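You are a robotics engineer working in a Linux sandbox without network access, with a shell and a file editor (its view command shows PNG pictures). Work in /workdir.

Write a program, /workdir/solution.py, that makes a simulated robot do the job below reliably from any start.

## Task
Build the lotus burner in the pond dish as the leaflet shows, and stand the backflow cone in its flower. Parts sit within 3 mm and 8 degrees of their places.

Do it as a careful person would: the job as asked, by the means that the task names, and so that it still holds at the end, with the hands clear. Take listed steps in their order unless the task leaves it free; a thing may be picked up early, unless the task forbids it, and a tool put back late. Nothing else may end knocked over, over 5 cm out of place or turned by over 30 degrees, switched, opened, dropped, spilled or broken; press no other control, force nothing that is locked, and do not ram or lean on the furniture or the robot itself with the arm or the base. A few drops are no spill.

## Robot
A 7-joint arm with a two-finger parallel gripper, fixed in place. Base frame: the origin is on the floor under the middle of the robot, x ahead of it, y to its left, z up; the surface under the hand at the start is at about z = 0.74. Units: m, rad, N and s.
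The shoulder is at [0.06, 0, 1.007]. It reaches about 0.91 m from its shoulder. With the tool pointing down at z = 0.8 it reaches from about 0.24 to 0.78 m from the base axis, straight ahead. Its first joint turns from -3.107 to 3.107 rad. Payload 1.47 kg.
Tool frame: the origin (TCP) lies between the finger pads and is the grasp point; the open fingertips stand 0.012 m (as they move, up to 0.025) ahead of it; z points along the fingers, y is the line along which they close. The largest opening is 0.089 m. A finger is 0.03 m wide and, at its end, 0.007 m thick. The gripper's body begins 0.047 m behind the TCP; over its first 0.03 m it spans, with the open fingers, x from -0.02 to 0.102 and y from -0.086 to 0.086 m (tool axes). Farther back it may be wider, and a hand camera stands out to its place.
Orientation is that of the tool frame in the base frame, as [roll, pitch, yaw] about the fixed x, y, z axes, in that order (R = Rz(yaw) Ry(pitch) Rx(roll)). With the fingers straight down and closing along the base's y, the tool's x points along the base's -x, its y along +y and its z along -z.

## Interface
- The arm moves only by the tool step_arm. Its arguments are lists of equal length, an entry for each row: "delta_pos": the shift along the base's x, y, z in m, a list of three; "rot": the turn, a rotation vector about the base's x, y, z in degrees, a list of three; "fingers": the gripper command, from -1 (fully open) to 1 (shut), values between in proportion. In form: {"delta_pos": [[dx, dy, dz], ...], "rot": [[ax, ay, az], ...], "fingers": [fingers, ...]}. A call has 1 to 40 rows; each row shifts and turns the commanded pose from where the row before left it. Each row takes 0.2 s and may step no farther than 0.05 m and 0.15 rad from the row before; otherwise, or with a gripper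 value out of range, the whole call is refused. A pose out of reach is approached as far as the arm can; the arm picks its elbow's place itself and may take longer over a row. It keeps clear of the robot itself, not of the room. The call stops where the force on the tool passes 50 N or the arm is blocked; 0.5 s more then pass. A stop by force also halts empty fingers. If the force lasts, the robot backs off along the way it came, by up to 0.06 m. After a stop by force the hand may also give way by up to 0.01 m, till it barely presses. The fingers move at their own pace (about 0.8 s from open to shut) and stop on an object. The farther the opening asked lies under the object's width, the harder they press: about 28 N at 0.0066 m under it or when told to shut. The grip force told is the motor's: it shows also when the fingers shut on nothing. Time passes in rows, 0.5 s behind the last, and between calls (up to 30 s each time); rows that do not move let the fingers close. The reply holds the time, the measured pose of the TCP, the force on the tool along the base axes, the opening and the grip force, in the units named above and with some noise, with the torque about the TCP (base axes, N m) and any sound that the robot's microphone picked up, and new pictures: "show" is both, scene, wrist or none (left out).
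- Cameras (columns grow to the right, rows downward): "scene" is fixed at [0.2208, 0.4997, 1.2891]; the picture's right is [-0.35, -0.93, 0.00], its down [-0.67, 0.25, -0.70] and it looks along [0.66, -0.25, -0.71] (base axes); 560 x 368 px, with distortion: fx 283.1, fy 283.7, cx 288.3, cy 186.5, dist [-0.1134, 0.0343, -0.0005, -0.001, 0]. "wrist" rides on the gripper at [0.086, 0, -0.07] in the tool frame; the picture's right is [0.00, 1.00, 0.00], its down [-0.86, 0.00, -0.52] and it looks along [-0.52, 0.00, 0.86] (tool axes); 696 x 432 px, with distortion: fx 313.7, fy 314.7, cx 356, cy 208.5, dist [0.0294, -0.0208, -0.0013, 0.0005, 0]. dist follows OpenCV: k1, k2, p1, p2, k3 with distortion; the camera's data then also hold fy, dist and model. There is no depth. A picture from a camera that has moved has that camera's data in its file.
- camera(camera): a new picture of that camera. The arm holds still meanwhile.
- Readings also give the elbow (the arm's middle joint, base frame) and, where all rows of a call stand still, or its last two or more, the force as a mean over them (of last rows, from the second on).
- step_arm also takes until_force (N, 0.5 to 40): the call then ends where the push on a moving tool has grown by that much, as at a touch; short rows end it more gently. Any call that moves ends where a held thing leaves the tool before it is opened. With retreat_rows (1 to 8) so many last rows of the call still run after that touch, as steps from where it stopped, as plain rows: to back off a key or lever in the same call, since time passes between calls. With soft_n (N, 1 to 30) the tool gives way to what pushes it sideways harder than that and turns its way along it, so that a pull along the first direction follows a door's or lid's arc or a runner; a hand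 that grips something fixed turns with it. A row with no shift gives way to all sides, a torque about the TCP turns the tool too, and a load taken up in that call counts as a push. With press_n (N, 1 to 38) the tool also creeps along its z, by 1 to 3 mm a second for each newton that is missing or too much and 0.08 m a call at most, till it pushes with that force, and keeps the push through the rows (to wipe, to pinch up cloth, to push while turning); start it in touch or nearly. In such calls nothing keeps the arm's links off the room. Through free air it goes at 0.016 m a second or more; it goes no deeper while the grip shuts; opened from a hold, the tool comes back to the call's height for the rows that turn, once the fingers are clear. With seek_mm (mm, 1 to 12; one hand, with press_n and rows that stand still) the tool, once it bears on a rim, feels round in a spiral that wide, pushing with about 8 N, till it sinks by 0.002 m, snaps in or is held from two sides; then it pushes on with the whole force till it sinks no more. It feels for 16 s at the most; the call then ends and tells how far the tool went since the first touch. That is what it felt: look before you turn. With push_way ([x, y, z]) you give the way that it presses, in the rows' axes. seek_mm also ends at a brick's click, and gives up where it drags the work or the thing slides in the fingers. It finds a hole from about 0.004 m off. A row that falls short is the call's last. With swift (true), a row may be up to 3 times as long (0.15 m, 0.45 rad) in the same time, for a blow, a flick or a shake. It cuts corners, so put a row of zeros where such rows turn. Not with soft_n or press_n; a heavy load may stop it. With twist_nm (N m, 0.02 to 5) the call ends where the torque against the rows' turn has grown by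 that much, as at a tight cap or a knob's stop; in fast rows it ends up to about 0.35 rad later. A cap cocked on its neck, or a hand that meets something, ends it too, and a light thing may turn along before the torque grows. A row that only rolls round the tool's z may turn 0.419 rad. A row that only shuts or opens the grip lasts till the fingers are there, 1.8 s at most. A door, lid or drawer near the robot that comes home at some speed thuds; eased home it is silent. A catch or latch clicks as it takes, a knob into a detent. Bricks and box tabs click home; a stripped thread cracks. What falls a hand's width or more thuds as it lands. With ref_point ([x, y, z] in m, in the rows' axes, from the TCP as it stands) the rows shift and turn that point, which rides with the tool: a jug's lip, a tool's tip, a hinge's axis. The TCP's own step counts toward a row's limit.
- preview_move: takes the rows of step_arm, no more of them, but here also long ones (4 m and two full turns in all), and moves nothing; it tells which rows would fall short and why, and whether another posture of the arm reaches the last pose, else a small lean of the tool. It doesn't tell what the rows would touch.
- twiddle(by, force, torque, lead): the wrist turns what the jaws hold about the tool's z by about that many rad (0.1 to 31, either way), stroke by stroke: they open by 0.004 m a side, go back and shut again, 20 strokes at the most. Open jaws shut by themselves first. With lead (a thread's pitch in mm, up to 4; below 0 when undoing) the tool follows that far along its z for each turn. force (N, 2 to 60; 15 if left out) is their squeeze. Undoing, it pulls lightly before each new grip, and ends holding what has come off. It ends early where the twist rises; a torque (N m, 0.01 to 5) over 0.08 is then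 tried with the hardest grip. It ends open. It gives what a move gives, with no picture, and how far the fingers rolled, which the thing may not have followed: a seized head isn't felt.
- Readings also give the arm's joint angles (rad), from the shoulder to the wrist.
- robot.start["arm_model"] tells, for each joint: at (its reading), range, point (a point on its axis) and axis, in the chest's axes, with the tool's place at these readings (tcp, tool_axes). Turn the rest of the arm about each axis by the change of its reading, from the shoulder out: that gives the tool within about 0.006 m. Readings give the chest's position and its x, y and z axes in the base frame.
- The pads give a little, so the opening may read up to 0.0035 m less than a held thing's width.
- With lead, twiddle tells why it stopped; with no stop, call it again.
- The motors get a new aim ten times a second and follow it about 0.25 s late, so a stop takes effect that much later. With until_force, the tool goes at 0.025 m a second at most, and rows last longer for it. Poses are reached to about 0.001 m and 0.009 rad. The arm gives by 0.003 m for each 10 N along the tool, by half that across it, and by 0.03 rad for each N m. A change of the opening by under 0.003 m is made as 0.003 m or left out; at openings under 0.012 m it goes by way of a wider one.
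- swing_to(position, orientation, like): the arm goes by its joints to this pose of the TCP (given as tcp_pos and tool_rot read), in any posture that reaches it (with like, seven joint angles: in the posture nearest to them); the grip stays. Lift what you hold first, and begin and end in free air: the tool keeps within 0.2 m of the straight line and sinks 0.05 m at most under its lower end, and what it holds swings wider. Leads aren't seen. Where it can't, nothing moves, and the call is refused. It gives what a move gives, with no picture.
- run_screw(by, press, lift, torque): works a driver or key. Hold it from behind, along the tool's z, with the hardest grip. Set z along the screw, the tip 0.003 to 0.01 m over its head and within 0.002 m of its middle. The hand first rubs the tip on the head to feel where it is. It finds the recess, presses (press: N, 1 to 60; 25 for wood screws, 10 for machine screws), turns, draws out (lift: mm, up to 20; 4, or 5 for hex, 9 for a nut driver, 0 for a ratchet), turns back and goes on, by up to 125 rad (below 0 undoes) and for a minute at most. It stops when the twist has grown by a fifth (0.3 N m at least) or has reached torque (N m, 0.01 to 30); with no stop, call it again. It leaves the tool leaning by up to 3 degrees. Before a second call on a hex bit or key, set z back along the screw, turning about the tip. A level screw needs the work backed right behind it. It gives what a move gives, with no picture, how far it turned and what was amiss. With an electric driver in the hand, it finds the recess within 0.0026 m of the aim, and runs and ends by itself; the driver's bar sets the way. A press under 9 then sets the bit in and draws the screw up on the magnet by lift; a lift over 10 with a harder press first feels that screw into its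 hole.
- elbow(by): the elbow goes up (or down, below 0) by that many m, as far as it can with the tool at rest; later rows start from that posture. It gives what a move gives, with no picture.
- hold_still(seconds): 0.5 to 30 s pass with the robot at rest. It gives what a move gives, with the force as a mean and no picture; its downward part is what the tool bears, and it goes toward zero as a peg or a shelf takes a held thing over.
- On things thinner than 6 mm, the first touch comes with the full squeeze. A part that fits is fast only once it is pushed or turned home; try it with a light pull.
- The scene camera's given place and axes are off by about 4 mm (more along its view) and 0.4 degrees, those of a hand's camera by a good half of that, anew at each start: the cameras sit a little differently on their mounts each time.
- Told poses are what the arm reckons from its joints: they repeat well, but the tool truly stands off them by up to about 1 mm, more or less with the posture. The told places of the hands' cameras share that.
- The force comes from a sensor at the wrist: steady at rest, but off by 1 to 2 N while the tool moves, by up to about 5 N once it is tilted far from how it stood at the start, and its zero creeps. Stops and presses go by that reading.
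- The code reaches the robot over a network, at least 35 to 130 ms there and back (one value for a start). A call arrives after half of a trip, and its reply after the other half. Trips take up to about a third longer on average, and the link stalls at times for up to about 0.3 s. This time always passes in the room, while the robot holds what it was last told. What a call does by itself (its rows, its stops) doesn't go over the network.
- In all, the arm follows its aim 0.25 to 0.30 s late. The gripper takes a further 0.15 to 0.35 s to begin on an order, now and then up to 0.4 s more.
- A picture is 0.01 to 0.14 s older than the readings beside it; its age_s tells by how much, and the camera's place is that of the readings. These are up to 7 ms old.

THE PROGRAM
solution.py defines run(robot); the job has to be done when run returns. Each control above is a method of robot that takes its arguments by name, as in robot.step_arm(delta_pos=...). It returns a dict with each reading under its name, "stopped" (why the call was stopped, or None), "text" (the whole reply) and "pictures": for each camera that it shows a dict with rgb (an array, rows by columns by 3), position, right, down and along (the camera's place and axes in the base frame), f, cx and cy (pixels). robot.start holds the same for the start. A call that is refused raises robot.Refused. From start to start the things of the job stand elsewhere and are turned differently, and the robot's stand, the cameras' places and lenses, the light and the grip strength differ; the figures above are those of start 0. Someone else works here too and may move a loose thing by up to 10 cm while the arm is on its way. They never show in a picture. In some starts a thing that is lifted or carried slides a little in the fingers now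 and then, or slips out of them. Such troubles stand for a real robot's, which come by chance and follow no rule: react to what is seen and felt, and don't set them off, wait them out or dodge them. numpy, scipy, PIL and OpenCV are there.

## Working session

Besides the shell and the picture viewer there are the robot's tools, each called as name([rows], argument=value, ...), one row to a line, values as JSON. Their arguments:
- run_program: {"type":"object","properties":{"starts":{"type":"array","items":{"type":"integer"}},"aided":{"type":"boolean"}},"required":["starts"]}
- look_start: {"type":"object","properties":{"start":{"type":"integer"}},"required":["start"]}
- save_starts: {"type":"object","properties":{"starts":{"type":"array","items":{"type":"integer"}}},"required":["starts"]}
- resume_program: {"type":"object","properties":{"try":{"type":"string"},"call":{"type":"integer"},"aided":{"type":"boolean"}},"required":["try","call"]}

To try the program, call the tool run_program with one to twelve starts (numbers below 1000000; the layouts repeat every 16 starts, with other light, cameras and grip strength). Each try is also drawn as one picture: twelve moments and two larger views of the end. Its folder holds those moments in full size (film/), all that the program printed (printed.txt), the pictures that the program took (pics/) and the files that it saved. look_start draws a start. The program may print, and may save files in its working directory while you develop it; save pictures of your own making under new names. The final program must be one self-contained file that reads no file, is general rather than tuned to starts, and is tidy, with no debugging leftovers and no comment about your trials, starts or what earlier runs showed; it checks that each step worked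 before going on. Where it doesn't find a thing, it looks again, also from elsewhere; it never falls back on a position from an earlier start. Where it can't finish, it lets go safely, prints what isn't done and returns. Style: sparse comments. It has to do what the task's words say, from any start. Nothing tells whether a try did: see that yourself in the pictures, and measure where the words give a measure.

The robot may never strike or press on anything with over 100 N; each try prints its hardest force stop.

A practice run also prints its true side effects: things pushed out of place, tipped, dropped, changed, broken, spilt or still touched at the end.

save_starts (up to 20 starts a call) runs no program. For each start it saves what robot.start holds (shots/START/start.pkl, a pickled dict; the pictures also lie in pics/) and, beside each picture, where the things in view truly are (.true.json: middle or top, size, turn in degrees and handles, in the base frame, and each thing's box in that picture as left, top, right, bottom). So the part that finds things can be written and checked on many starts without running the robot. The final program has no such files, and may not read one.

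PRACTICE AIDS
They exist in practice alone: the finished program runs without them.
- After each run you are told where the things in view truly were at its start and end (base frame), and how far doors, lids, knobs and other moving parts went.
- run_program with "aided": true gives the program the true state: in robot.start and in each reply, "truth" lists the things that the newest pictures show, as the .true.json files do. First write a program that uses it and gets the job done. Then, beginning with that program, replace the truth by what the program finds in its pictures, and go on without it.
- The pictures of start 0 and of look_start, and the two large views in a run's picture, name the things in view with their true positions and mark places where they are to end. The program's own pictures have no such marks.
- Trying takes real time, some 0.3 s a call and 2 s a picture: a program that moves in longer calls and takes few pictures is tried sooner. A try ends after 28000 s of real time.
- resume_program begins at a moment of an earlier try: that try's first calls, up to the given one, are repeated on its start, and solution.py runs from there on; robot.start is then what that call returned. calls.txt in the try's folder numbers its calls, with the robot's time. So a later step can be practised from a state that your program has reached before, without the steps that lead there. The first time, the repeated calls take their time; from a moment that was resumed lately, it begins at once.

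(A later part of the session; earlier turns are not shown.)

```bash
cd /workdir; cat build.sh; wc -l src/*.py; cat src/a_geom.py src/b_see.py
```

```text
#!/bin/bash
# ./build.sh [dev]
cd /workdir; cat src/[a-z]_*.py > solution.py; [ "$1" = dev ] && cat devhooks.py devmodes.py >> solution.py; python3 -c "import solution" && wc -l solution.py
  113 src/a_geom.py
  261 src/b_see.py
  180 src/c_things.py
  219 src/d_find.py
  110 src/e_arm.py
  215 src/f_plan.py
  443 src/g_job.py
 1541 total
"""Build the lotus burner in the pond dish and stand the backflow cone in its flower."""
from collections import Counter
from contextlib import suppress
from dataclasses import dataclass, field
from itertools import combinations_with_replacement, islice, permutations, product

import cv2
import numpy as np
from scipy.spatial.transform import Rotation

UP = np.array([0.0, 0.0, 1.0])
FLIP = np.diag([1.0, -1.0, -1.0])
MM = 0.001
TABLE = 0.74
SHOULDER = np.array([0.06, 0.0, 1.007])
FULL_OPEN = 0.089


# Geometry

def norm(v):
    return np.linalg.norm(v, axis=-1)


def unit(v):
    return v / np.maximum(norm(v)[..., None], 1e-12)


def wrap(a):
    return (a + np.pi) % (2 * np.pi) - np.pi


def turn(vector):
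    return Rotation.from_rotvec(vector).as_matrix()


def turn_between(a, b):
    return Rotation.from_matrix(b @ np.swapaxes(a, -1, -2)).as_rotvec()


def angle_between(a, b):
    return np.arccos(np.clip(a @ b, -1, 1))


def swing_between(a, b):
    """The smallest turn that takes one direction to another."""
    side = np.cross(a, b)
    if norm(side) < 1e-9:
        side = np.cross(a, [0.6, 0.8, 0.1])
    return turn(unit(side) * angle_between(a, b))


def azimuth(p):
    return np.arctan2(p[..., 1] - SHOULDER[1], p[..., 0] - SHOULDER[0])


def hand_frame(yaw, lean):
    """Fingers down, the camera on the side of yaw, the fingertips leaning that way."""
    return turn(np.multiply.outer(yaw, UP)) @ turn(np.multiply.outer(lean, [0, -1, 0])) @ FLIP


def tipped(heading, tilt):
    return turn(UP * heading) @ turn([0, tilt, 0])


def ring(radius, z, n=32):
    a = np.arange(n) * 2 * np.pi / n
    return np.c_[radius * np.cos(a), radius * np.sin(a), z + np.zeros(n)]


def box(xs, ys, zs):
    return np.array(list(product(xs, ys, zs)), float)


@dataclass
class Pose:
    """A frame. That of a part lies in the middle of its foot, with z along its axis."""
    pos: np.ndarray
    rot: np.ndarray = field(default_factory=lambda: np.eye(3))

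    @property
    def axis(self):
        return self.rot[:, 2]

    @property
    def tilt(self):
        return angle_between(self.axis, UP)

    @property
    def fallen(self):
        return self.tilt > 0.4

    def at(self, height):
        return self.pos + self.axis * height

    def place(self, points):
        return np.asarray(points, float) @ self.rot.T + self.pos

    def inverse(self):
        return Pose(-self.rot.T @ self.pos, self.rot.T)

    def shifted(self, shift):
        return Pose(self.pos + shift, self.rot)

    def turned(self, rot, pivot):
        return Pose(pivot + rot @ (self.pos - pivot), rot @ self.rot)

    def __matmul__(self, other):
        return Pose(self.place(other.pos), self.rot @ other.rot)


def standing(xy, yaw=0.0, z=TABLE):
    return Pose(np.array([xy[0], xy[1], z]), turn(UP * yaw))


# Pictures

# Ranges of hue, saturation and value in a picture balanced on the table's wood; some have a second set, for shade.
COLOURS = {
    "wood": (24, 33, 0.30, 0.75, 0.35, 3), "bamboo": (31.3, 50, 0.20, 0.56, 0.28, 3, 26, 45, 0.30, 0.8, 0.02, 0.55),
    "rack": (4, 25, 0.14, 0.60, 0.18, 0.95), "glaze": (135, 225, 0.06, 1, 0.25, 3),
    "brass": (30, 100, 0.22, 1.1, 0.08, 3), "fish": (4, 22, 0.30, 1.1, 0.6, 3),
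    "dark green": (102, 150, 0.14, 1, 0.12, 3), "green": (65, 100, 0.22, 1, 0.15, 3),
    "yellow": (41, 60, 0.28, 1, 0.22, 3), "stalk": (50, 148, 0.24, 1, 0.10, 1.3),
    "pink": (-45, 14, 0.16, 0.8, 0.22, 3, -35, 5, 0.28, 0.8, 0.05, 0.4), "gold": (26, 50, 0.36, 1, 0.28, 3),
    "black": (-100, 280, -1, 2, -1, 0.30), "paper": (-100, 280, -1, 0.17, 0.95, 3),
    "dark rim": (48, 165, 0.04, 1, 0.10, 3), "green rim": (44, 125, 0.10, 1, 0.12, 3), "yellow rim": (36, 65, 0.18, 1, 0.18, 3),
    "dot": (-100, 280, -1, 2, -1, 0.45), "hand": (-100, 280, -1, 0.33, -1, 0.55),
}
WOOD = np.array([1.0, 0.74, 0.49], np.float32)
OPPONENT = np.array([[0.25, 0.35, 0.15], [1.3, -1.3, 0.0], [0.0, 1.0, -1.0]], np.float32)


@dataclass
class Piece:
    """A convex piece of a thing. It is solid, an inlay or a hole in a solid, or a dark node round it."""
    colour: str
    points: np.ndarray
    role: str = "solid"
    weight: float = 1.0


class View:
    def __init__(self, picture, mount=None):
        self.camera = Pose(np.array(picture["position"]), np.array([picture[k] for k in ("right", "down", "along")]).T)
        if mount is not None:
            self.camera = self.camera @ mount
        self.focal = np.array([picture["f"], picture.get("fy", picture["f"])])
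        self.centre = np.array([picture["cx"], picture["cy"]])
        self.dist = np.array(picture.get("dist", np.zeros(5)), float)
        rgb = cv2.GaussianBlur(np.asarray(picture["rgb"], np.float32) / 255, (0, 0), 0.7)
        self.size = np.array(rgb.shape[1::-1])
        balanced = rgb * (WOOD / self.wood_colour(rgb))
        self.hsv = cv2.cvtColor(balanced, cv2.COLOR_RGB2HSV)
        self.hsv[..., 0] = (self.hsv[..., 0] + 90) % 360 - 90
        self.tones = balanced @ OPPONENT.T
        self.maps = {}
        self.covers = {}

    @staticmethod
    def wood_colour(rgb):
        pixels = rgb[::6, ::6].reshape(-1, 3) + 0.01
        ratios = np.log(pixels[:, ::2] / pixels[:, 1:2])
        middle = np.array([0.3, -0.41])
        for width in (0.16, 0.09, 0.06):
            like = (norm((ratios - middle) * [1, 0.6]) < width) & (pixels[:, 1] > 0.15)
            if like.sum() < 30:
                return WOOD * 0.53
            middle = np.median(ratios[like], 0)
        return np.median(pixels[like] - 0.01, 0).astype(np.float32)

    def likeness(self, colour):
        if colour not in self.maps:
            low, high = np.moveaxis(np.array(COLOURS[colour], np.float32).reshape(-1, 1, 1, 3, 2), -1, 0)
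            soft = np.array([3 if colour in ("wood", "bamboo") else 6, 0.08, 0.12], np.float32)
            grade = np.clip(np.minimum(self.hsv - low, high - self.hsv) / soft + 0.5, 0, 1)
            self.maps[colour] = (grade[..., 0] * grade[..., 1] * grade[..., 2]).max(0)
        return self.maps[colour]

    def project(self, points):
        local = (points - self.camera.pos) @ self.camera.rot
        flat = local[..., :2] / np.maximum(local[..., 2:], 0.005)
        x, y = np.moveaxis(flat, -1, 0)
        k1, k2, p1, p2, _ = self.dist
        r2 = x * x + y * y
        capped = np.minimum(r2, 2.0)
        skew = np.stack([2 * p1 * x * y + p2 * (r2 + 2 * x * x), p1 * (r2 + 2 * y * y) + 2 * p2 * x * y], -1)
        bent = flat * (1 + k1 * capped + k2 * capped ** 2)[..., None] + skew * (r2 < 2)[..., None]
        return bent * self.focal + self.centre

    def on_level(self, px, z):
        matrix = np.array([[self.focal[0], 0, self.centre[0]], [0, self.focal[1], self.centre[1]], [0, 0, 1]])
        flat = cv2.undistortPoints(np.asarray(px, float).reshape(-1, 1, 2), matrix, self.dist)[:, 0]
        rays = np.c_[flat, np.ones(len(flat))] @ self.camera.rot.T
        return self.camera.pos + rays * ((z - self.camera.pos[2]) / np.minimum(rays[:, 2], -0.02))[:, None]

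    def inside(self, px, margin=3):
        return ((px >= margin) & (px <= self.size - 1 - margin)).all(-1)

    def range_to(self, points):
        return norm(points - self.camera.pos)

    def hull(self, points):
        px = self.project(points)
        order = cv2.convexHull(px.astype(np.float32), returnPoints=False)[:, 0]
        return px[order], order

    def cover(self, name, pieces, pose):
        """Notes what a thing hides in this picture."""
        self.covers[name] = []
        for piece in pieces:
            points = pose.place(piece.points)
            ahead = (points - self.camera.pos) @ self.camera.axis > 0.02
            if piece.role == "solid" and ahead.sum() > 2:
                outline = np.round(self.hull(points[ahead])[0]).astype(np.int32)
                self.covers[name].append((outline, self.range_to(points).min(), points[:, 2].max()))

    def free_range(self, ignore=()):
        """For each pixel, how far the camera sees at least before a known thing is in the way."""
        x, y = np.meshgrid(*[(np.arange(n) - c).astype(np.float32) / f for n, c, f in zip(self.size, self.centre, self.focal)])
        up = self.camera.rot[2].astype(np.float32)
        descent = np.maximum(-(x * up[0] + y * up[1] + up[2]) / np.sqrt(x * x + y * y + 1), 1e-3)
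        ranges = np.full(self.size[::-1], 9.0, np.float32)
        for outline, nearest, top in (hull for name, hulls in self.covers.items() if name not in ignore for hull in hulls):
            low, high = np.clip([outline.min(0), outline.max(0) + 1], 0, self.size)
            if (high > low).all():
                patch = np.s_[low[1]:high[1], low[0]:high[0]]
                hidden = cv2.fillConvexPoly(np.zeros(ranges[patch].shape, np.uint8), (outline - low).astype(np.int32), 1)
                reach = np.maximum(nearest, (self.camera.pos[2] - top) / descent[patch])
                np.minimum(ranges[patch], reach, out=ranges[patch], where=hidden > 0, casting="unsafe")
        return cv2.erode(ranges, np.ones((5, 5), np.uint8))

    def evidence(self, px, normals, colour):
        """The contrast across an outline at these pixels, and how well it fits the colour within."""
        if colour == "node":
            left, middle, right = (sample(self.hsv, px + t * normals)[..., 2] for t in (-2, 0, 2))
            contrast = (left + right - 2 * middle) / (left + right + 0.1)
            dip = np.maximum(np.minimum(left, right) - middle, 0) / (left + right + 0.1)
            return contrast, dip / (dip + 0.04)
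        contrast = norm(sample(self.tones, px + normals) - sample(self.tones, px - normals))
        within, without = (sample(self.likeness(colour), px + t * normals) for t in (-2, 2))
        return contrast, contrast / (contrast + 0.035) * (0.08 + 0.92 * within * (1 - 0.75 * without))


def sample(image, px):
    px = np.atleast_3d(px).astype(np.float32) if px.ndim == 3 else px[None].astype(np.float32)
    return cv2.remap(image, px, None, cv2.INTER_LINEAR, borderMode=cv2.BORDER_REPLICATE)


def within_polygon(polygon, px, margin):
    edges = unit(np.roll(polygon, -1, 0) - polygon)
    offsets = px[:, None] - polygon
    return (offsets[..., 0] * edges[:, 1] - offsets[..., 1] * edges[:, 0]).max(1) < margin


@dataclass
class Outline:
    """Points on the visible outline of a piece, in the thing's frame, with their normals in the picture."""
    view: View
    piece: Piece
    points: np.ndarray
    normals: np.ndarray
    weight: float


def outlines(view, pieces, pose, ranges, floor):
    placed = [pose.place(piece.points) for piece in pieces]
    hulls = [view.hull(points) for points in placed]
    distances = [view.range_to(points.mean(0)) for points in placed]
    found = []
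    for i, (piece, (polygon, order)) in enumerate(zip(pieces, hulls)):
        edges = np.roll(polygon, -1, 0) - polygon
        marks = np.r_[0, np.cumsum(norm(edges))]
        if piece.weight == 0 or marks[-1] < 8:
            continue
        count = int(np.clip(marks[-1] / 3, 12, 110))
        steps = np.interp((np.arange(count) + 0.5) / count * marks[-1], marks, np.arange(len(marks)))
        k, share = steps.astype(int), steps[:, None] % 1
        points = piece.points[order[k]] * (1 - share) + piece.points[np.roll(order, -1)[k]] * share
        normals = unit(edges[k][:, ::-1] * [1, -1]) * (-1 if piece.role == "hole" else 1)
        world = pose.place(points)
        px = view.project(world)
        keep = view.inside(px) & (world[:, 2] > floor) & (sample(ranges, px)[0] > view.range_to(world))
        if piece.role == "node":
            keep &= (unit(world - placed[i].mean(0)) * unit(view.camera.pos - world)).sum(1) > 0.1
        elif piece.role != "solid":
            keep &= unit(view.camera.pos - world) @ pose.axis > 0.4
        for j, other in enumerate(pieces):
            in_front = distances[j] < distances[i] or (other.colour == piece.colour and piece.role == "solid")
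            if j != i and other.role == "solid" and in_front and piece.role in ("solid", "node") and other.colour != "glaze":
                if piece.role == "solid" or other.points[:, 2].min() > piece.points[0, 2]:
                    keep &= ~within_polygon(hulls[j][0], px, 0.5)
        if keep.any():
            found.append(Outline(view, piece, points[keep], normals[keep], piece.weight * min(1.0, marks[-1] / 3 / count)))
    return found


def freedoms(shifts=(), turns=()):
    """The ways a pose may be off, each of one standard deviation, as rows of shift and turn."""
    return np.array([np.r_[v, 0, 0, 0] for v in shifts] + [np.r_[0, 0, 0, w] for w in turns])


@dataclass
class Fit:
    pose: Pose
    support: float = 0.0
    seen: float = 0.0
    spread: np.ndarray = None
    pivot: np.ndarray = None

    def good(self, support=0.4, seen=12):
        return self.support >= support and self.seen >= seen

    def doubt(self, point):
        """The standard deviation of a point of the thing."""
        return np.sqrt(((self.spread[:, :3] + np.cross(self.spread[:, 3:], point - self.pivot)) ** 2).sum())


def fit(views, pieces, guess, free, pivot=None, ignore=(), floor=0.0, tries=600):
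    """Moves a thing's model within its freedoms until its outline lies on the edges in the pictures."""
    pivot = guess.pos if pivot is None else pivot
    ranges = [view.free_range(ignore) for view in views]
    rng = np.random.default_rng(0)

    def posed(p):
        twist = p @ free
        return guess.turned(turn(twist[3:]), pivot).shifted(twist[:3])

    def linearised(p):
        poses = [posed(p + step) for step in np.r_[np.zeros((1, len(p))), 0.01 * np.eye(len(p))]]
        for view, depth in zip(views, ranges):
            for line in outlines(view, pieces, poses[0], depth, floor):
                px = view.project(np.array([pose.place(line.points) for pose in poses]))
                yield line, px[0], (px[1:] - px[0]) / 0.01

    def search(p):
        lines, centres = list(linearised(p)), np.zeros((1, len(p)))
        for width in (1.2, 0.45, 0.2):
            trials = np.r_[centres, centres[rng.integers(len(centres), size=tries)] + width * rng.normal(size=(tries, len(p)))]
            scores = -0.4 * ((p + trials) ** 2).sum(1)
            for line, px, slopes in lines:
                moved = px[::2] + np.tensordot(trials, slopes[:, ::2], 1)
                scores += line.weight * line.view.evidence(moved, line.normals[::2], line.piece.colour)[1].sum(1)
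            centres = trials[np.argsort(-scores)[:6]]
        return p + centres[0]

    def refine(p, widths):
        along = np.arange(-7, 7.1, 0.5)[:, None]
        rows = []
        for line, px, slopes in linearised(p):
            contrast, strength = line.view.evidence(px + along[..., None] * line.normals, line.normals, line.piece.colour)
            before, here, after = contrast[:-2], contrast[1:-1], contrast[2:]
            offsets = along[1:-1] + 0.25 * np.clip((after - before) / np.maximum(2 * here - before - after, 1e-6), -1, 1)
            peaks = strength[1:-1] * ((here >= before) & (here > after))
            rows.append((offsets.T, peaks.T, (slopes * line.normals).sum(2).T, np.full(len(px), line.weight)))
        if not rows:
            return p, Fit(posed(p), spread=free, pivot=pivot)
        offsets, peaks, slopes, weights = map(np.concatenate, zip(*rows))
        step = np.zeros(len(p))
        for width in widths:
            pull = peaks ** 2 * np.exp(-0.5 * ((offsets - (slopes @ step)[:, None]) / width) ** 2)
            pull *= (weights / (pull.sum(1) + 0.08))[:, None] / (0.5 + width ** 2)
            normal = slopes.T @ (slopes * pull.sum(1)[:, None]) + np.eye(len(p))
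            step = np.linalg.solve(normal, slopes.T @ (pull * offsets).sum(1) - p)
        backing = (peaks * np.exp(-0.5 * ((offsets - (slopes @ step)[:, None]) / 1.2) ** 2)).max(1)
        spread = np.linalg.cholesky(np.linalg.inv(normal)).T @ free
        return p + step, Fit(posed(p + step), backing @ weights / weights.sum(), weights.sum(), spread, pivot + (p + step) @ free[:, :3])

    p = np.zeros(len(free))
    if tries:
        p = search(p)
    for widths in ((3, 3, 2, 2, 1.5), (2, 1.5, 1.2, 1), (1.2, 1, 1, 1)):
        p, result = refine(p, widths)
    return result
```

```bash
cd /workdir; cat src/c_things.py src/d_find.py
```

```text
# The things of the job. Their measures are in mm, from the middle of the foot.

SOCKETS = np.array([[30, -36, 0], [43, 7, 0], [13, 40, 0], [-30, 29, 0], [-52, -16, 0]]) * MM
SOCKET_TOP = 34 * MM
DISH_FLOOR = 16 * MM
DISH_RADIUS = 98 * MM
PIN = 14 * MM
RACK_HOLES = np.outer(np.arange(-2, 3), [45, 0, 0]) * MM
RACK_TOP = 20 * MM


def lathe(profile, n=32):
    return np.vstack([ring(r, z, n) for r, z in profile]) * MM


def balls_of(points, radius):
    return np.c_[points, np.full(len(points), radius)] * MM


def lattice(xs, ys, zs, spacing):
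    return box(*[np.linspace(low, high, 1 + int(np.ceil((high - low) / spacing))) for low, high in (xs, ys, zs)])


@dataclass
class Thing:
    """Pieces to recognise it by, and balls (x, y, z, radius) to keep clear of."""
    pieces: list
    balls: np.ndarray


class Part(Thing):
    """A turned part. Holds are the heights and widths at which it can be gripped; the first is the one for building.
    Pad spots are where the grip point may lie on the pads: across, and back from the tip.
    Rest is its tilt in degrees when it has fallen over."""

    def __init__(self, pieces, profile, colour, holds, pad_spots, rest, lobes=0, sinks=PIN, push=8):
        self.profile = np.array(profile, float) * MM
        self.radius, self.height = self.profile.max(0)
        self.colour, self.rest, self.lobes, self.sinks, self.push = colour, np.radians(rest), lobes, sinks, push
        self.holds, self.pad_spots = np.array(holds) * MM, np.array(pad_spots) * MM
        self.grip_height = self.holds[0, 0]
        radii, heights = np.array(profile, float).T
        balls = []
        for z in np.linspace(0, heights[-1], int(heights[-1] / 4)):
            r = np.interp(z, heights, radii)
            balls.append(balls_of(ring(r - 1, z - 1, int(r)), 1) if r > 8 else balls_of([[0, 0, np.clip(z, r, heights[-1] - r)]], r))
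        super().__init__(pieces, np.vstack(balls))

    def lying(self, xy, heading, tilt, level=TABLE):
        """Its pose when it lies on a level with its middle over xy."""
        rot = tipped(heading, tilt)
        rise = (self.profile @ [np.sin(tilt), -np.cos(tilt)]).max()
        return Pose(np.r_[xy - rot[:2, 2] * self.height / 2, level + rise], rot)


def stem(length):
    low, high = [(3.4, 0), (4, 1.5), (4, 14)], [(4, length - 14), (4, length - 1.5), (3.4, length)]
    shaft = [(6, 14), (6, length - 14)]
    pieces = [Piece("bamboo", lathe(profile)) for profile in (low, shaft, high)]
    pieces += [Piece("node", lathe([(6.1, z)]), "node", 2) for z in np.arange(29.4, length - 14, 30)]
    holds = [(length - 22, 12), (length / 2, 12), (22, 12)]
    return Part(pieces, low + shaft + high, "bamboo", holds, [(0, 10), (6, 8), (-6, 8), (7, 4), (-7, 2), (7, 1)], 90)


def leaf(radius, colour, edge, rest):
    rim = radius * (1 + 0.029 * np.sin(7 * np.arange(56) * 2 * np.pi / 56))
    blade = lathe([(0.9 * radius, 19.8), (rim, 28.4), (rim - 0.35, 29.1)], 56)
    pieces = [Piece(edge, lathe([(8.7, 0), (8.7, 17)])), Piece(edge, blade)]
    profile = [(9, 0), (9, 17), (radius - 2.5, 19), (radius + 1, 29)]
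    return Part(pieces, profile, colour, [(27, 2 * radius + 1.2), (7, 17.4)], [(0, 10)], rest, lobes=7, push=5)


def flower():
    outer = np.array([(16, -7, 23.8), (16, 7, 23.8), (17.5, 0, 23.8), (20.8, -6.8, 30.7), (20.8, 6.8, 30.7), (22.7, 0, 37.2)])
    inner = np.array([(13, -6, 24), (13, 6, 24), (17.4, -4.9, 33.1), (17.4, 4.9, 33.1), (19.6, 0, 37.1)])
    pieces = [Piece("stalk", lathe([(8.8, 0), (8.8, 17)])), Piece("pink", lathe([(12, 18), (17.6, 22.7), (17, 30)]), weight=0.6),
              Piece("gold", lathe([(11.6, 28)]), "inlay"), Piece("dot", lathe([(1.8, 22.2)]), "inlay", 2)]
    pieces += [Piece("pink", (inner if k % 2 else outer) @ turn(UP * (0.06 + k * np.pi / 8)).T * MM, weight=0.6) for k in range(16)]
    profile = [(9, 0), (9, 17), (18, 22), (21.5, 31), (21.5, 36.5)]
    return Part(pieces, profile, "pink", [(31, 41.8), (7, 17.6)], [(0, 10)], 69, lobes=8, push=5)


def bud():
    pin, stalk = [(3.5, 0), (4, 1.5), (4, 14)], [(5.3, 14), (5.3, 49)]
    head = [(4.6, 49), (10, 54), (11.1, 62), (9.3, 71), (0.7, 81)]
    pieces = [Piece("stalk", lathe(pin)), Piece("stalk", lathe(stalk)), Piece("pink", lathe(head))]
    return Part(pieces, pin + stalk + head, "pink", [(63, 21.3), (30, 10.6), (18, 10.6)], [(0, 12), (0, 7)], 84.5, push=4)


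def cone():
    profile = [(7.1, 0), (7.55, 15.8), (5.15, 27.4), (1.4, 34)]
    holds, spots = [(20.5, 13), (12, 15)], [(3, 2), (8, 2), (-3, 2), (-8, 2)]
    return Part([Piece("black", lathe(profile))], profile, "black", holds, spots, 93, sinks=6 * MM, push=4)


def dish():
    pieces = [Piece("glaze", lathe([(97.6, 26.7), (90.5, 11.3)], 96), weight=0.3),
              Piece("fish", ((ring(1, 0) * [14, 6.4, 0]) @ turn(UP * -0.38).T + [-24.4, -54.2, 16.8]) * MM, weight=0.4)]
    balls = [balls_of(ring(94, 24, 90), 4)] + [balls_of(ring(r, 10, int(r * 0.7)), 6) for r in range(5, 90, 10)]
    for socket in SOCKETS:
        pieces += [Piece("brass", lathe([(8.8, 16), (8.8, 34)]) + socket), Piece("black", lathe([(4.2, 32.5)]) + socket, "inlay")]
        balls.append(balls_of(ring(7, 32, 8) + socket / MM, 2))
    return Thing(pieces, np.vstack(balls))


def rack():
    pieces = [Piece("rack", box((-115, 115), (-30, 30), (0, 20)) * MM, weight=0.5)]
    pieces += [Piece("black", lathe([(4.3, 20)]) + hole, "inlay") for hole in RACK_HOLES]
    return Thing(pieces, balls_of(lattice((-112, 112), (-27, 27), (17, 17), 8), 3))


def leaflet():
    back = turn([-np.pi / 6, 0, 0])
    sheet = lattice((-210, 210), (8, 8), (0, 300), 18) @ back.T
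    prop = np.vstack([lattice((x, x), (0, 170), (0, 250), 20) for x in (-205, 205)])
    prop = prop[prop[:, 1] > prop[:, 2] * 0.58]
    return Thing([Piece("paper", box((-210, 210), (0,), (3, 300)) @ back.T * MM)], balls_of(np.vstack([sheet, prop]), 14))


def open_fingers():
    rim = [(15.2, 9.2), (12, 10.6), (-11, 10.6), (-13.8, 8.9), (-13.8, -24), (15.2, -24)]
    shapes = [(np.array([(x, y, z) for y in (44.35, 46.4) for x, z in rim]), 1), (box((0, 14.2), (46.4, 52.9), (-24, 11.8)), 1),
              (box((0, 8.4), (46.4, 58.2), (-24, -0.2)), 1), (box((-25, 22), (41, 75), (-50, -20)), 0)]
    return [Piece("hand", points * [MM, side * MM, MM], weight=weight) for side in (1, -1) for points, weight in shapes]


PARTS = {"short stem": stem(58), "medium stem": stem(88), "long stem": stem(118), "extra long stem": stem(148),
         "large leaf": leaf(28, "dark green", "dark rim", 48), "medium leaf": leaf(24, "green", "green rim", 56),
         "small leaf": leaf(20, "yellow", "yellow rim", 65), "flower": flower(), "bud": bud(), "cone": cone()}
THINGS = {"leaflet": leaflet(), "dish": dish(), "rack": rack(), **PARTS}
STEMS = [name for name in PARTS if "stem" in name]
PINNED = [*STEMS, "bud"]

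# The leaflet's steps in their order: each part, and the socket or the part that takes it.
STEPS = {"short stem": 0, "large leaf": "short stem", "medium stem": 1, "medium leaf": "medium stem",
         "long stem": 2, "small leaf": "long stem", "extra long stem": 3, "flower": "extra long stem",
         "bud": 4, "cone": "flower"}


def seat_on(host, pose):
    """The place of a part on a socket of the dish, or on another part, with that host at this pose."""
    if host in PARTS:
        return Pose(pose.at(22 * MM if host == "flower" else PARTS[host].height - PIN), pose.rot)
    return Pose(pose.place(SOCKETS[host] + UP * (SOCKET_TOP - PIN)), pose.rot)


def place_of(name, dish_pose):
    host = STEPS[name]
    return seat_on(host, place_of(host, dish_pose) if host in PARTS else dish_pose)


def stack_of(name):
    """The parts that stand on one socket with this one, from the lowest up."""
    while STEPS[name] in PARTS:
        name = STEPS[name]
    stack = [name]
    for part, host in STEPS.items():
        stack += [part] * (host == stack[-1])
    return stack


def fingertip(opening):
    """How far the fingertips stand ahead of the TCP."""
    return np.sqrt(0.055 ** 2 - (opening / 2 - 0.009) ** 2) - 0.0297


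def hand_boxes(opening):
    """Half of the hand, that with y over 0, as boxes in the tool frame: each axis from low to high."""
    w, tip = opening / 2 / MM, fingertip(opening) / MM
    return np.array([
        [(-16, 16), (w, w + 8), (tip - 40, tip)], [(-10, 10), (w, w + 14), (tip - 40, tip - 12)],
        [(-16, 16), (w, w + 30), (tip - 52, tip - 40)], [(-14, 14), (w, w + 50), (tip - 90, tip - 52)],
        [(-26, 26), (-53, 53), (-85, -46)], [(-38, 38), (-55, 55), (-190, -85)], [(-50, 50), (-50, 50), (-300, -190)],
        [(-59, -30), (-18, 18), (-127, -85)], [(72, 113), (-18, 18), (-103, -66)], [(30, 80), (-8, 8), (-135, -85)]]) * MM


def finger_pieces(opening):
    return [Piece("hand", box(*spans) * [1, side, 1]) for spans in hand_boxes(opening)[:4] for side in (1, -1)]


# Finding things

CELL = 2 * MM
GRID = np.stack(np.meshgrid(np.arange(0.22, 1.05, CELL), np.arange(-0.62, 0.82, CELL)), -1)
LEVEL = np.eye(3)[:2]


def plan_view(views, colour, z, ignore=()):
    """The likeness to a colour on a level, seen from above and averaged over the views that show each spot."""
    points = np.dstack([GRID, np.full(GRID.shape[:2], z)])
    total, count = np.zeros((2, *GRID.shape[:2]), np.float32)
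    for view in views:
        px = view.project(points)
        shown = view.inside(px) & (sample(view.free_range(ignore), px) > view.range_to(points))
        total += shown * sample(view.likeness(colour), px)
        count += shown
    return total / np.maximum(count, 1)


def disc_mean(image, radius):
    n = int(radius / CELL)
    kernel = (np.hypot(*np.mgrid[-n:n + 1, -n:n + 1]) <= radius / CELL).astype(np.float32)
    return cv2.filter2D(image, -1, kernel / kernel.sum(), borderType=cv2.BORDER_CONSTANT)


def peaks_of(score, least, apart, count=3):
    score = score.copy()
    for _ in range(count):
        at = np.unravel_index(score.argmax(), score.shape)
        if score[at] < least:
            return
        yield GRID[at]
        score[norm(GRID - GRID[at]) < apart] = 0


def merit(found):
    return found.support * min(1, found.seen / 30) if found else 0.0


def best_of(fits):
    return max(fits, key=merit, default=None)


def calibrate(pictures, tool):
    """The error of the camera's mount, from where the open fingers appear. The tool's pose is that of the last picture."""
    views = [View(picture) for picture in pictures]
    camera = tool.inverse() @ views[-1].camera
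    for view in views:
        view.camera = camera
    found = fit(views, open_fingers(), Pose(np.zeros(3)), freedoms(np.eye(3) * 0.002, np.eye(3) * 0.003), camera.pos, floor=-1)
    return camera.inverse() @ found.pose.inverse() @ camera if found.good(0.35, 100) else None


def fit_flat(views, name, guess, shift, twist, tries=600):
    return fit(views, THINGS[name].pieces, guess, freedoms(LEVEL * shift, [UP * twist]), ignore=[name], tries=tries)


def find_leaflet(views):
    paper, wood = (plan_view(views, colour, TABLE + 0.003, ["leaflet"]) for colour in ("paper", "wood"))
    across, ahead = np.meshgrid(*[np.arange(-120, 121) * CELL] * 2)
    best = (0.0, None)
    for yaw in np.radians(np.arange(-150, -29, 4)):
        x, y = across * np.cos(yaw) + ahead * np.sin(yaw), ahead * np.cos(yaw) - across * np.sin(yaw)
        behind, before = (((np.abs(x) < 0.21) & (side * y > 0) & (side * y < 0.02)).astype(np.float32) for side in (1, -1))
        beyond = ((np.abs(x) > 0.21) & (np.abs(x) < 0.235) & (np.abs(y) < 0.02)).astype(np.float32)
        score = (np.minimum(cv2.filter2D(paper, -1, behind), cv2.filter2D(1 - paper, -1, before))
                 + cv2.filter2D(wood - paper, -1, beyond) * 0.5) / behind.sum()
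        if score.max() > best[0]:
            best = score.max(), standing(GRID.reshape(-1, 2)[score.argmax()], yaw)
    if best[0] > 0.2:
        return fit_flat(views, "leaflet", best[1], 0.008, 0.04)


def find_dish(views):
    glaze = plan_view(views, "glaze", TABLE + 0.022, ["dish"])
    fits = []
    for xy in peaks_of(disc_mean(glaze, DISH_RADIUS), 0.15, 0.12, 2):
        rim = fit(views, THINGS["dish"].pieces[:1], standing(xy), freedoms(LEVEL * 0.012), ignore=["dish"]).pose
        yaws = np.radians(np.arange(0, 360, 3))
        marks = [("brass", SOCKETS + UP * SOCKET_TOP, 6 * MM), ("fish", np.array([[-24, -54, 17]]) * MM, 4 * MM)]
        score = np.zeros(len(yaws))
        for view, (colour, centres, radius) in product(views, marks):
            points = (centres[:, None] + ring(radius, 0, 8)).reshape(-1, 3) @ turn(np.outer(yaws, UP)).transpose(0, 2, 1) + rim.pos
            px = view.project(points)
            shown = view.inside(px) & (sample(view.free_range(["dish"]), px) > view.range_to(points))
            score += (shown * sample(view.likeness(colour), px)).sum(1) * (2 if colour == "fish" else 1)
        fits.append(fit_flat(views, "dish", standing(rim.pos, yaws[score.argmax()]), 0.003, 0.05))
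    return best_of(fits)


def find_rack(views):
    wood = plan_view(views, "rack", TABLE + RACK_TOP - 0.004, ["rack", *STEMS])
    fits = []
    for xy in peaks_of(disc_mean(wood, 0.03), 0.4, 0.15, 2):
        spots = GRID[(disc_mean(wood, 0.008) > 0.5) & (norm(GRID - xy) < 0.24)].astype(np.float32)
        for _ in range(2):
            centre = spots.mean(0)
            way = np.linalg.eigh(np.cov((spots - centre).T))[1][:, 1]
            spots = spots[np.abs((spots - centre) @ [-way[1], way[0]]) < 0.045]
        for end, side in zip(np.percentile(spots @ way, [0.5, 99.5]), (1, -1)):
            middle = centre + way * (end + side * 0.113 - centre @ way)
            fits.append(fit_flat(views, "rack", standing(middle, np.arctan2(way[1], way[0])), 0.005, 0.05))
    return best_of(fits)


def fit_planted(views, name, seat, tries=300, play=1.2 * MM):
    """A stem with its pin in a hole of the rack."""
    free = freedoms([*LEVEL * play, UP * 0.3 * MM], LEVEL * 0.006)
    return fit(views, PARTS[name].pieces, seat, free, seat.at(PIN), [name], seat.pos[2] + PIN + 0.5 * MM, tries)


def fit_built(views, name, guess, socket):
    """A part of the burner: its stem may lean a little in the socket."""
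    part = PARTS[name]
    free = freedoms(np.eye(3) * 0.7 * MM, [*LEVEL * 0.025] + [guess.axis * 2.0 / max(part.lobes, 1)] * bool(part.lobes))
    floor = guess.pos[2] + (15 * MM if name == "cone" else 0 if part.lobes else PIN + 0.5 * MM)
    return fit(views, part.pieces, guess, free, guess.pos - guess.axis * (guess.pos - socket)[2], [name, STEPS[name]], floor, 500)


def rack_seats(rack_pose):
    return [standing(hole, z=TABLE + RACK_TOP - PIN) for hole in rack_pose.place(RACK_HOLES)]


def find_planted(views, seats, names):
    """Which part stands in which hole: the choice that explains the most of the outlines."""
    fits = [[fit_planted(views, name, seat, 0) for seat in seats] for name in names]
    gains = np.array([[(found.support - 0.25) * found.seen for found in row] for row in fits])
    holes = max(permutations(range(len(seats)), len(names)), key=lambda holes: gains[range(len(names)), holes].sum(), default=())
    return {name: row[hole] for name, row, hole in zip(names, fits, holes)}


def fit_standing(views, name, guess, shift=2 * MM, tries=300):
    part = PARTS[name]
    free = freedoms([*LEVEL * shift, UP * 0.3 * MM], [UP * 2.0 / part.lobes] if part.lobes else [])
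    return fit(views, part.pieces, guess, free, ignore=[name], tries=tries)


def find_standing(views, name):
    part = PARTS[name]
    likeness = plan_view(views, part.colour, TABLE + part.grip_height - 0.003, [name])
    score = disc_mean(likeness, part.radius) - 0.6 * disc_mean(likeness, part.radius * 2)
    fits = [fit_standing(views, name, standing(xy), 4 * MM) for xy in peaks_of(score, 0.12, 0.03, 4)]
    return best_of(fits)


def fit_fallen(views, name, guess, shift=2 * MM, tries=300, play=1):
    part = PARTS[name]
    turns = [UP * 2.5 * shift / part.height, *LEVEL * 0.02 * play] + [guess.axis * 2.0 / max(part.lobes, 1)] * bool(part.lobes)
    free = freedoms([*LEVEL * shift, UP * 0.5 * MM * play], turns)
    return fit(views, part.pieces, guess, free, guess.at(part.height / 2), [name, "dish"], tries=tries)


def find_fallen(views, name, tilt, level=TABLE, region=True):
    """Matches a fallen part's shape, as seen from above, in all headings. Off the table it may lie askew."""
    part, raised = PARTS[name], level > TABLE
    solids = [(part.colour if "leaf" in name else piece.colour, piece.points) for piece in part.pieces if piece.role == "solid"]
    z = part.lying(np.zeros(2), 0, tilt, level).at(part.height / 2)[2]
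    maps = {colour: plan_view(views, colour, z, [name] + ["dish"] * raised) * region for colour in dict(solids)}
    matches = []
    for heading in np.radians(np.arange(0, 180, 4) if name in STEMS else np.arange(0, 360, 15 if np.sin(tilt) > 0.1 else 130)):
        pose, shapes = part.lying(np.zeros(2), heading, tilt, level), {colour: np.zeros((91, 91), np.float32) for colour in maps}
        for colour, points in solids:
            cv2.fillConvexPoly(shapes[colour], cv2.convexHull(np.round(pose.place(points)[:, :2] / CELL + 45).astype(np.int32)), 1)
        halos = {colour: cv2.dilate(shape, np.ones((9, 9))) - shape for colour, shape in shapes.items()}
        score = sum(cv2.filter2D(maps[colour], -1, shape - halos[colour] * shape.sum() / halos[colour].sum()) for colour, shape in shapes.items())
        xy = GRID.reshape(-1, 2)[score.argmax()]
        if name in STEMS and np.cos(heading - azimuth(xy)) > 0:
            heading += np.pi  # Its ends are alike, and the nearer one is easier to hold.
        matches.append((score.max() / sum(shapes.values()).sum(), part.lying(xy, heading, tilt, level)))
    matches = sorted(matches, key=lambda match: -match[0])[:24 if "leaf" in name else 8]
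    found = best_of(fit_fallen(views, name, pose, 4 * MM, 150, 8 if raised else 1) for score, pose in matches if score > 0.05)
    return best_of([found, fit_fallen(views, name, found.pose, 2 * MM, 600, 8)]) if found and raised else found


def find_loose(views, name, heaps=()):
    """A part that stands or lies on the table, or else has landed on the things at these poses."""
    part, best = PARTS[name], find_standing(views, name)
    tilts = [part.rest] + [np.pi] * bool(part.lobes)
    region = np.any([norm(GRID - pose.pos[:2]) < 0.14 for pose in heaps], 0)
    ways = [(tilt, TABLE, True) for tilt in tilts]
    ways += [(tilt, TABLE + DISH_FLOOR, region) for tilt in tilts + [0.0] * (name not in PINNED) if heaps]
    ways += [(part.rest, TABLE + SOCKET_TOP, region)] * (bool(heaps) and name in PINNED)
    bar = merit(best) + 0.08
    for way in ways:
        found = find_fallen(views, name, *way) if bar < 0.8 else None
        if merit(found) > bar:
            best, bar = found, merit(found) + 0.03
    return best


def fit_in_pads(view, name, tool, guess, shifts, pivot, scale=1.0, floor=0.0, tries=900):
    """Between the pads a part can tip, but hardly roll."""
    part, y = PARTS[name], tool.rot[:, 1]
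    turns = [y * 0.09, np.cross(y, guess.axis) * (0.015 if name in STEMS else 0.06)] + [guess.axis * 0.15] * bool(part.lobes)
    ignore = [name] if name == "cone" else [name, "hand"]
    return fit([view], part.pieces, guess, freedoms(shifts, np.array(turns) * scale), guess.at(pivot), ignore, floor, tries)


def fit_held(view, name, tool, guess, floor=0.0, margin=0.015):
    """Where a part lies in the hand: as it did, unless a slide explains the picture better by some margin."""
    height, (x, y, z) = PARTS[name].grip_height, tool.rot.T
    slides = np.array([2.5 * x, 2.5 * z, 0.7 * y]) * MM
    kept = fit_in_pads(view, name, tool, guess, slides * [[0.1], [0.1], [0.6]], height, 0.1, floor, 0)
    slid = fit_in_pads(view, name, tool, guess, slides, height, 1, floor)
    if angle_between(slid.pose.axis, guess.axis) > 0.08 or slid.support < 0.3:
        starts = [slid.pose] + [guess.shifted(-guess.axis * drop) for drop in (0.008, 0.016) if name in STEMS]
        slid = best_of([slid] + [fit_in_pads(view, name, tool, start, slides * 1.3, height, 1.3, floor, 1500) for start in starts])
    gain = slid.support - kept.support
    return slid if gain > 0.06 or (gain > margin and norm(slid.pose.pos - kept.pose.pos) > 1.2 * MM) else kept


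def fit_bearing(view, name, tool, guess, level):
    """A held part whose foot bears on a rim. The rim's level tells how far off the foot is."""
    sight, y = guess.pos - view.camera.pos, tool.rot[:, 1]
    foot = guess.pos + sight * (level - guess.pos[2]) / sight[2]
    guess = Pose(foot, swing_between(guess.axis, unit(guess.at(PARTS[name].grip_height) - foot)) @ guess.rot)
    return fit_in_pads(view, name, tool, guess, np.array([3 * np.cross(y, UP), 1.2 * y, 0.6 * UP]) * MM, 0, tries=1500)
```

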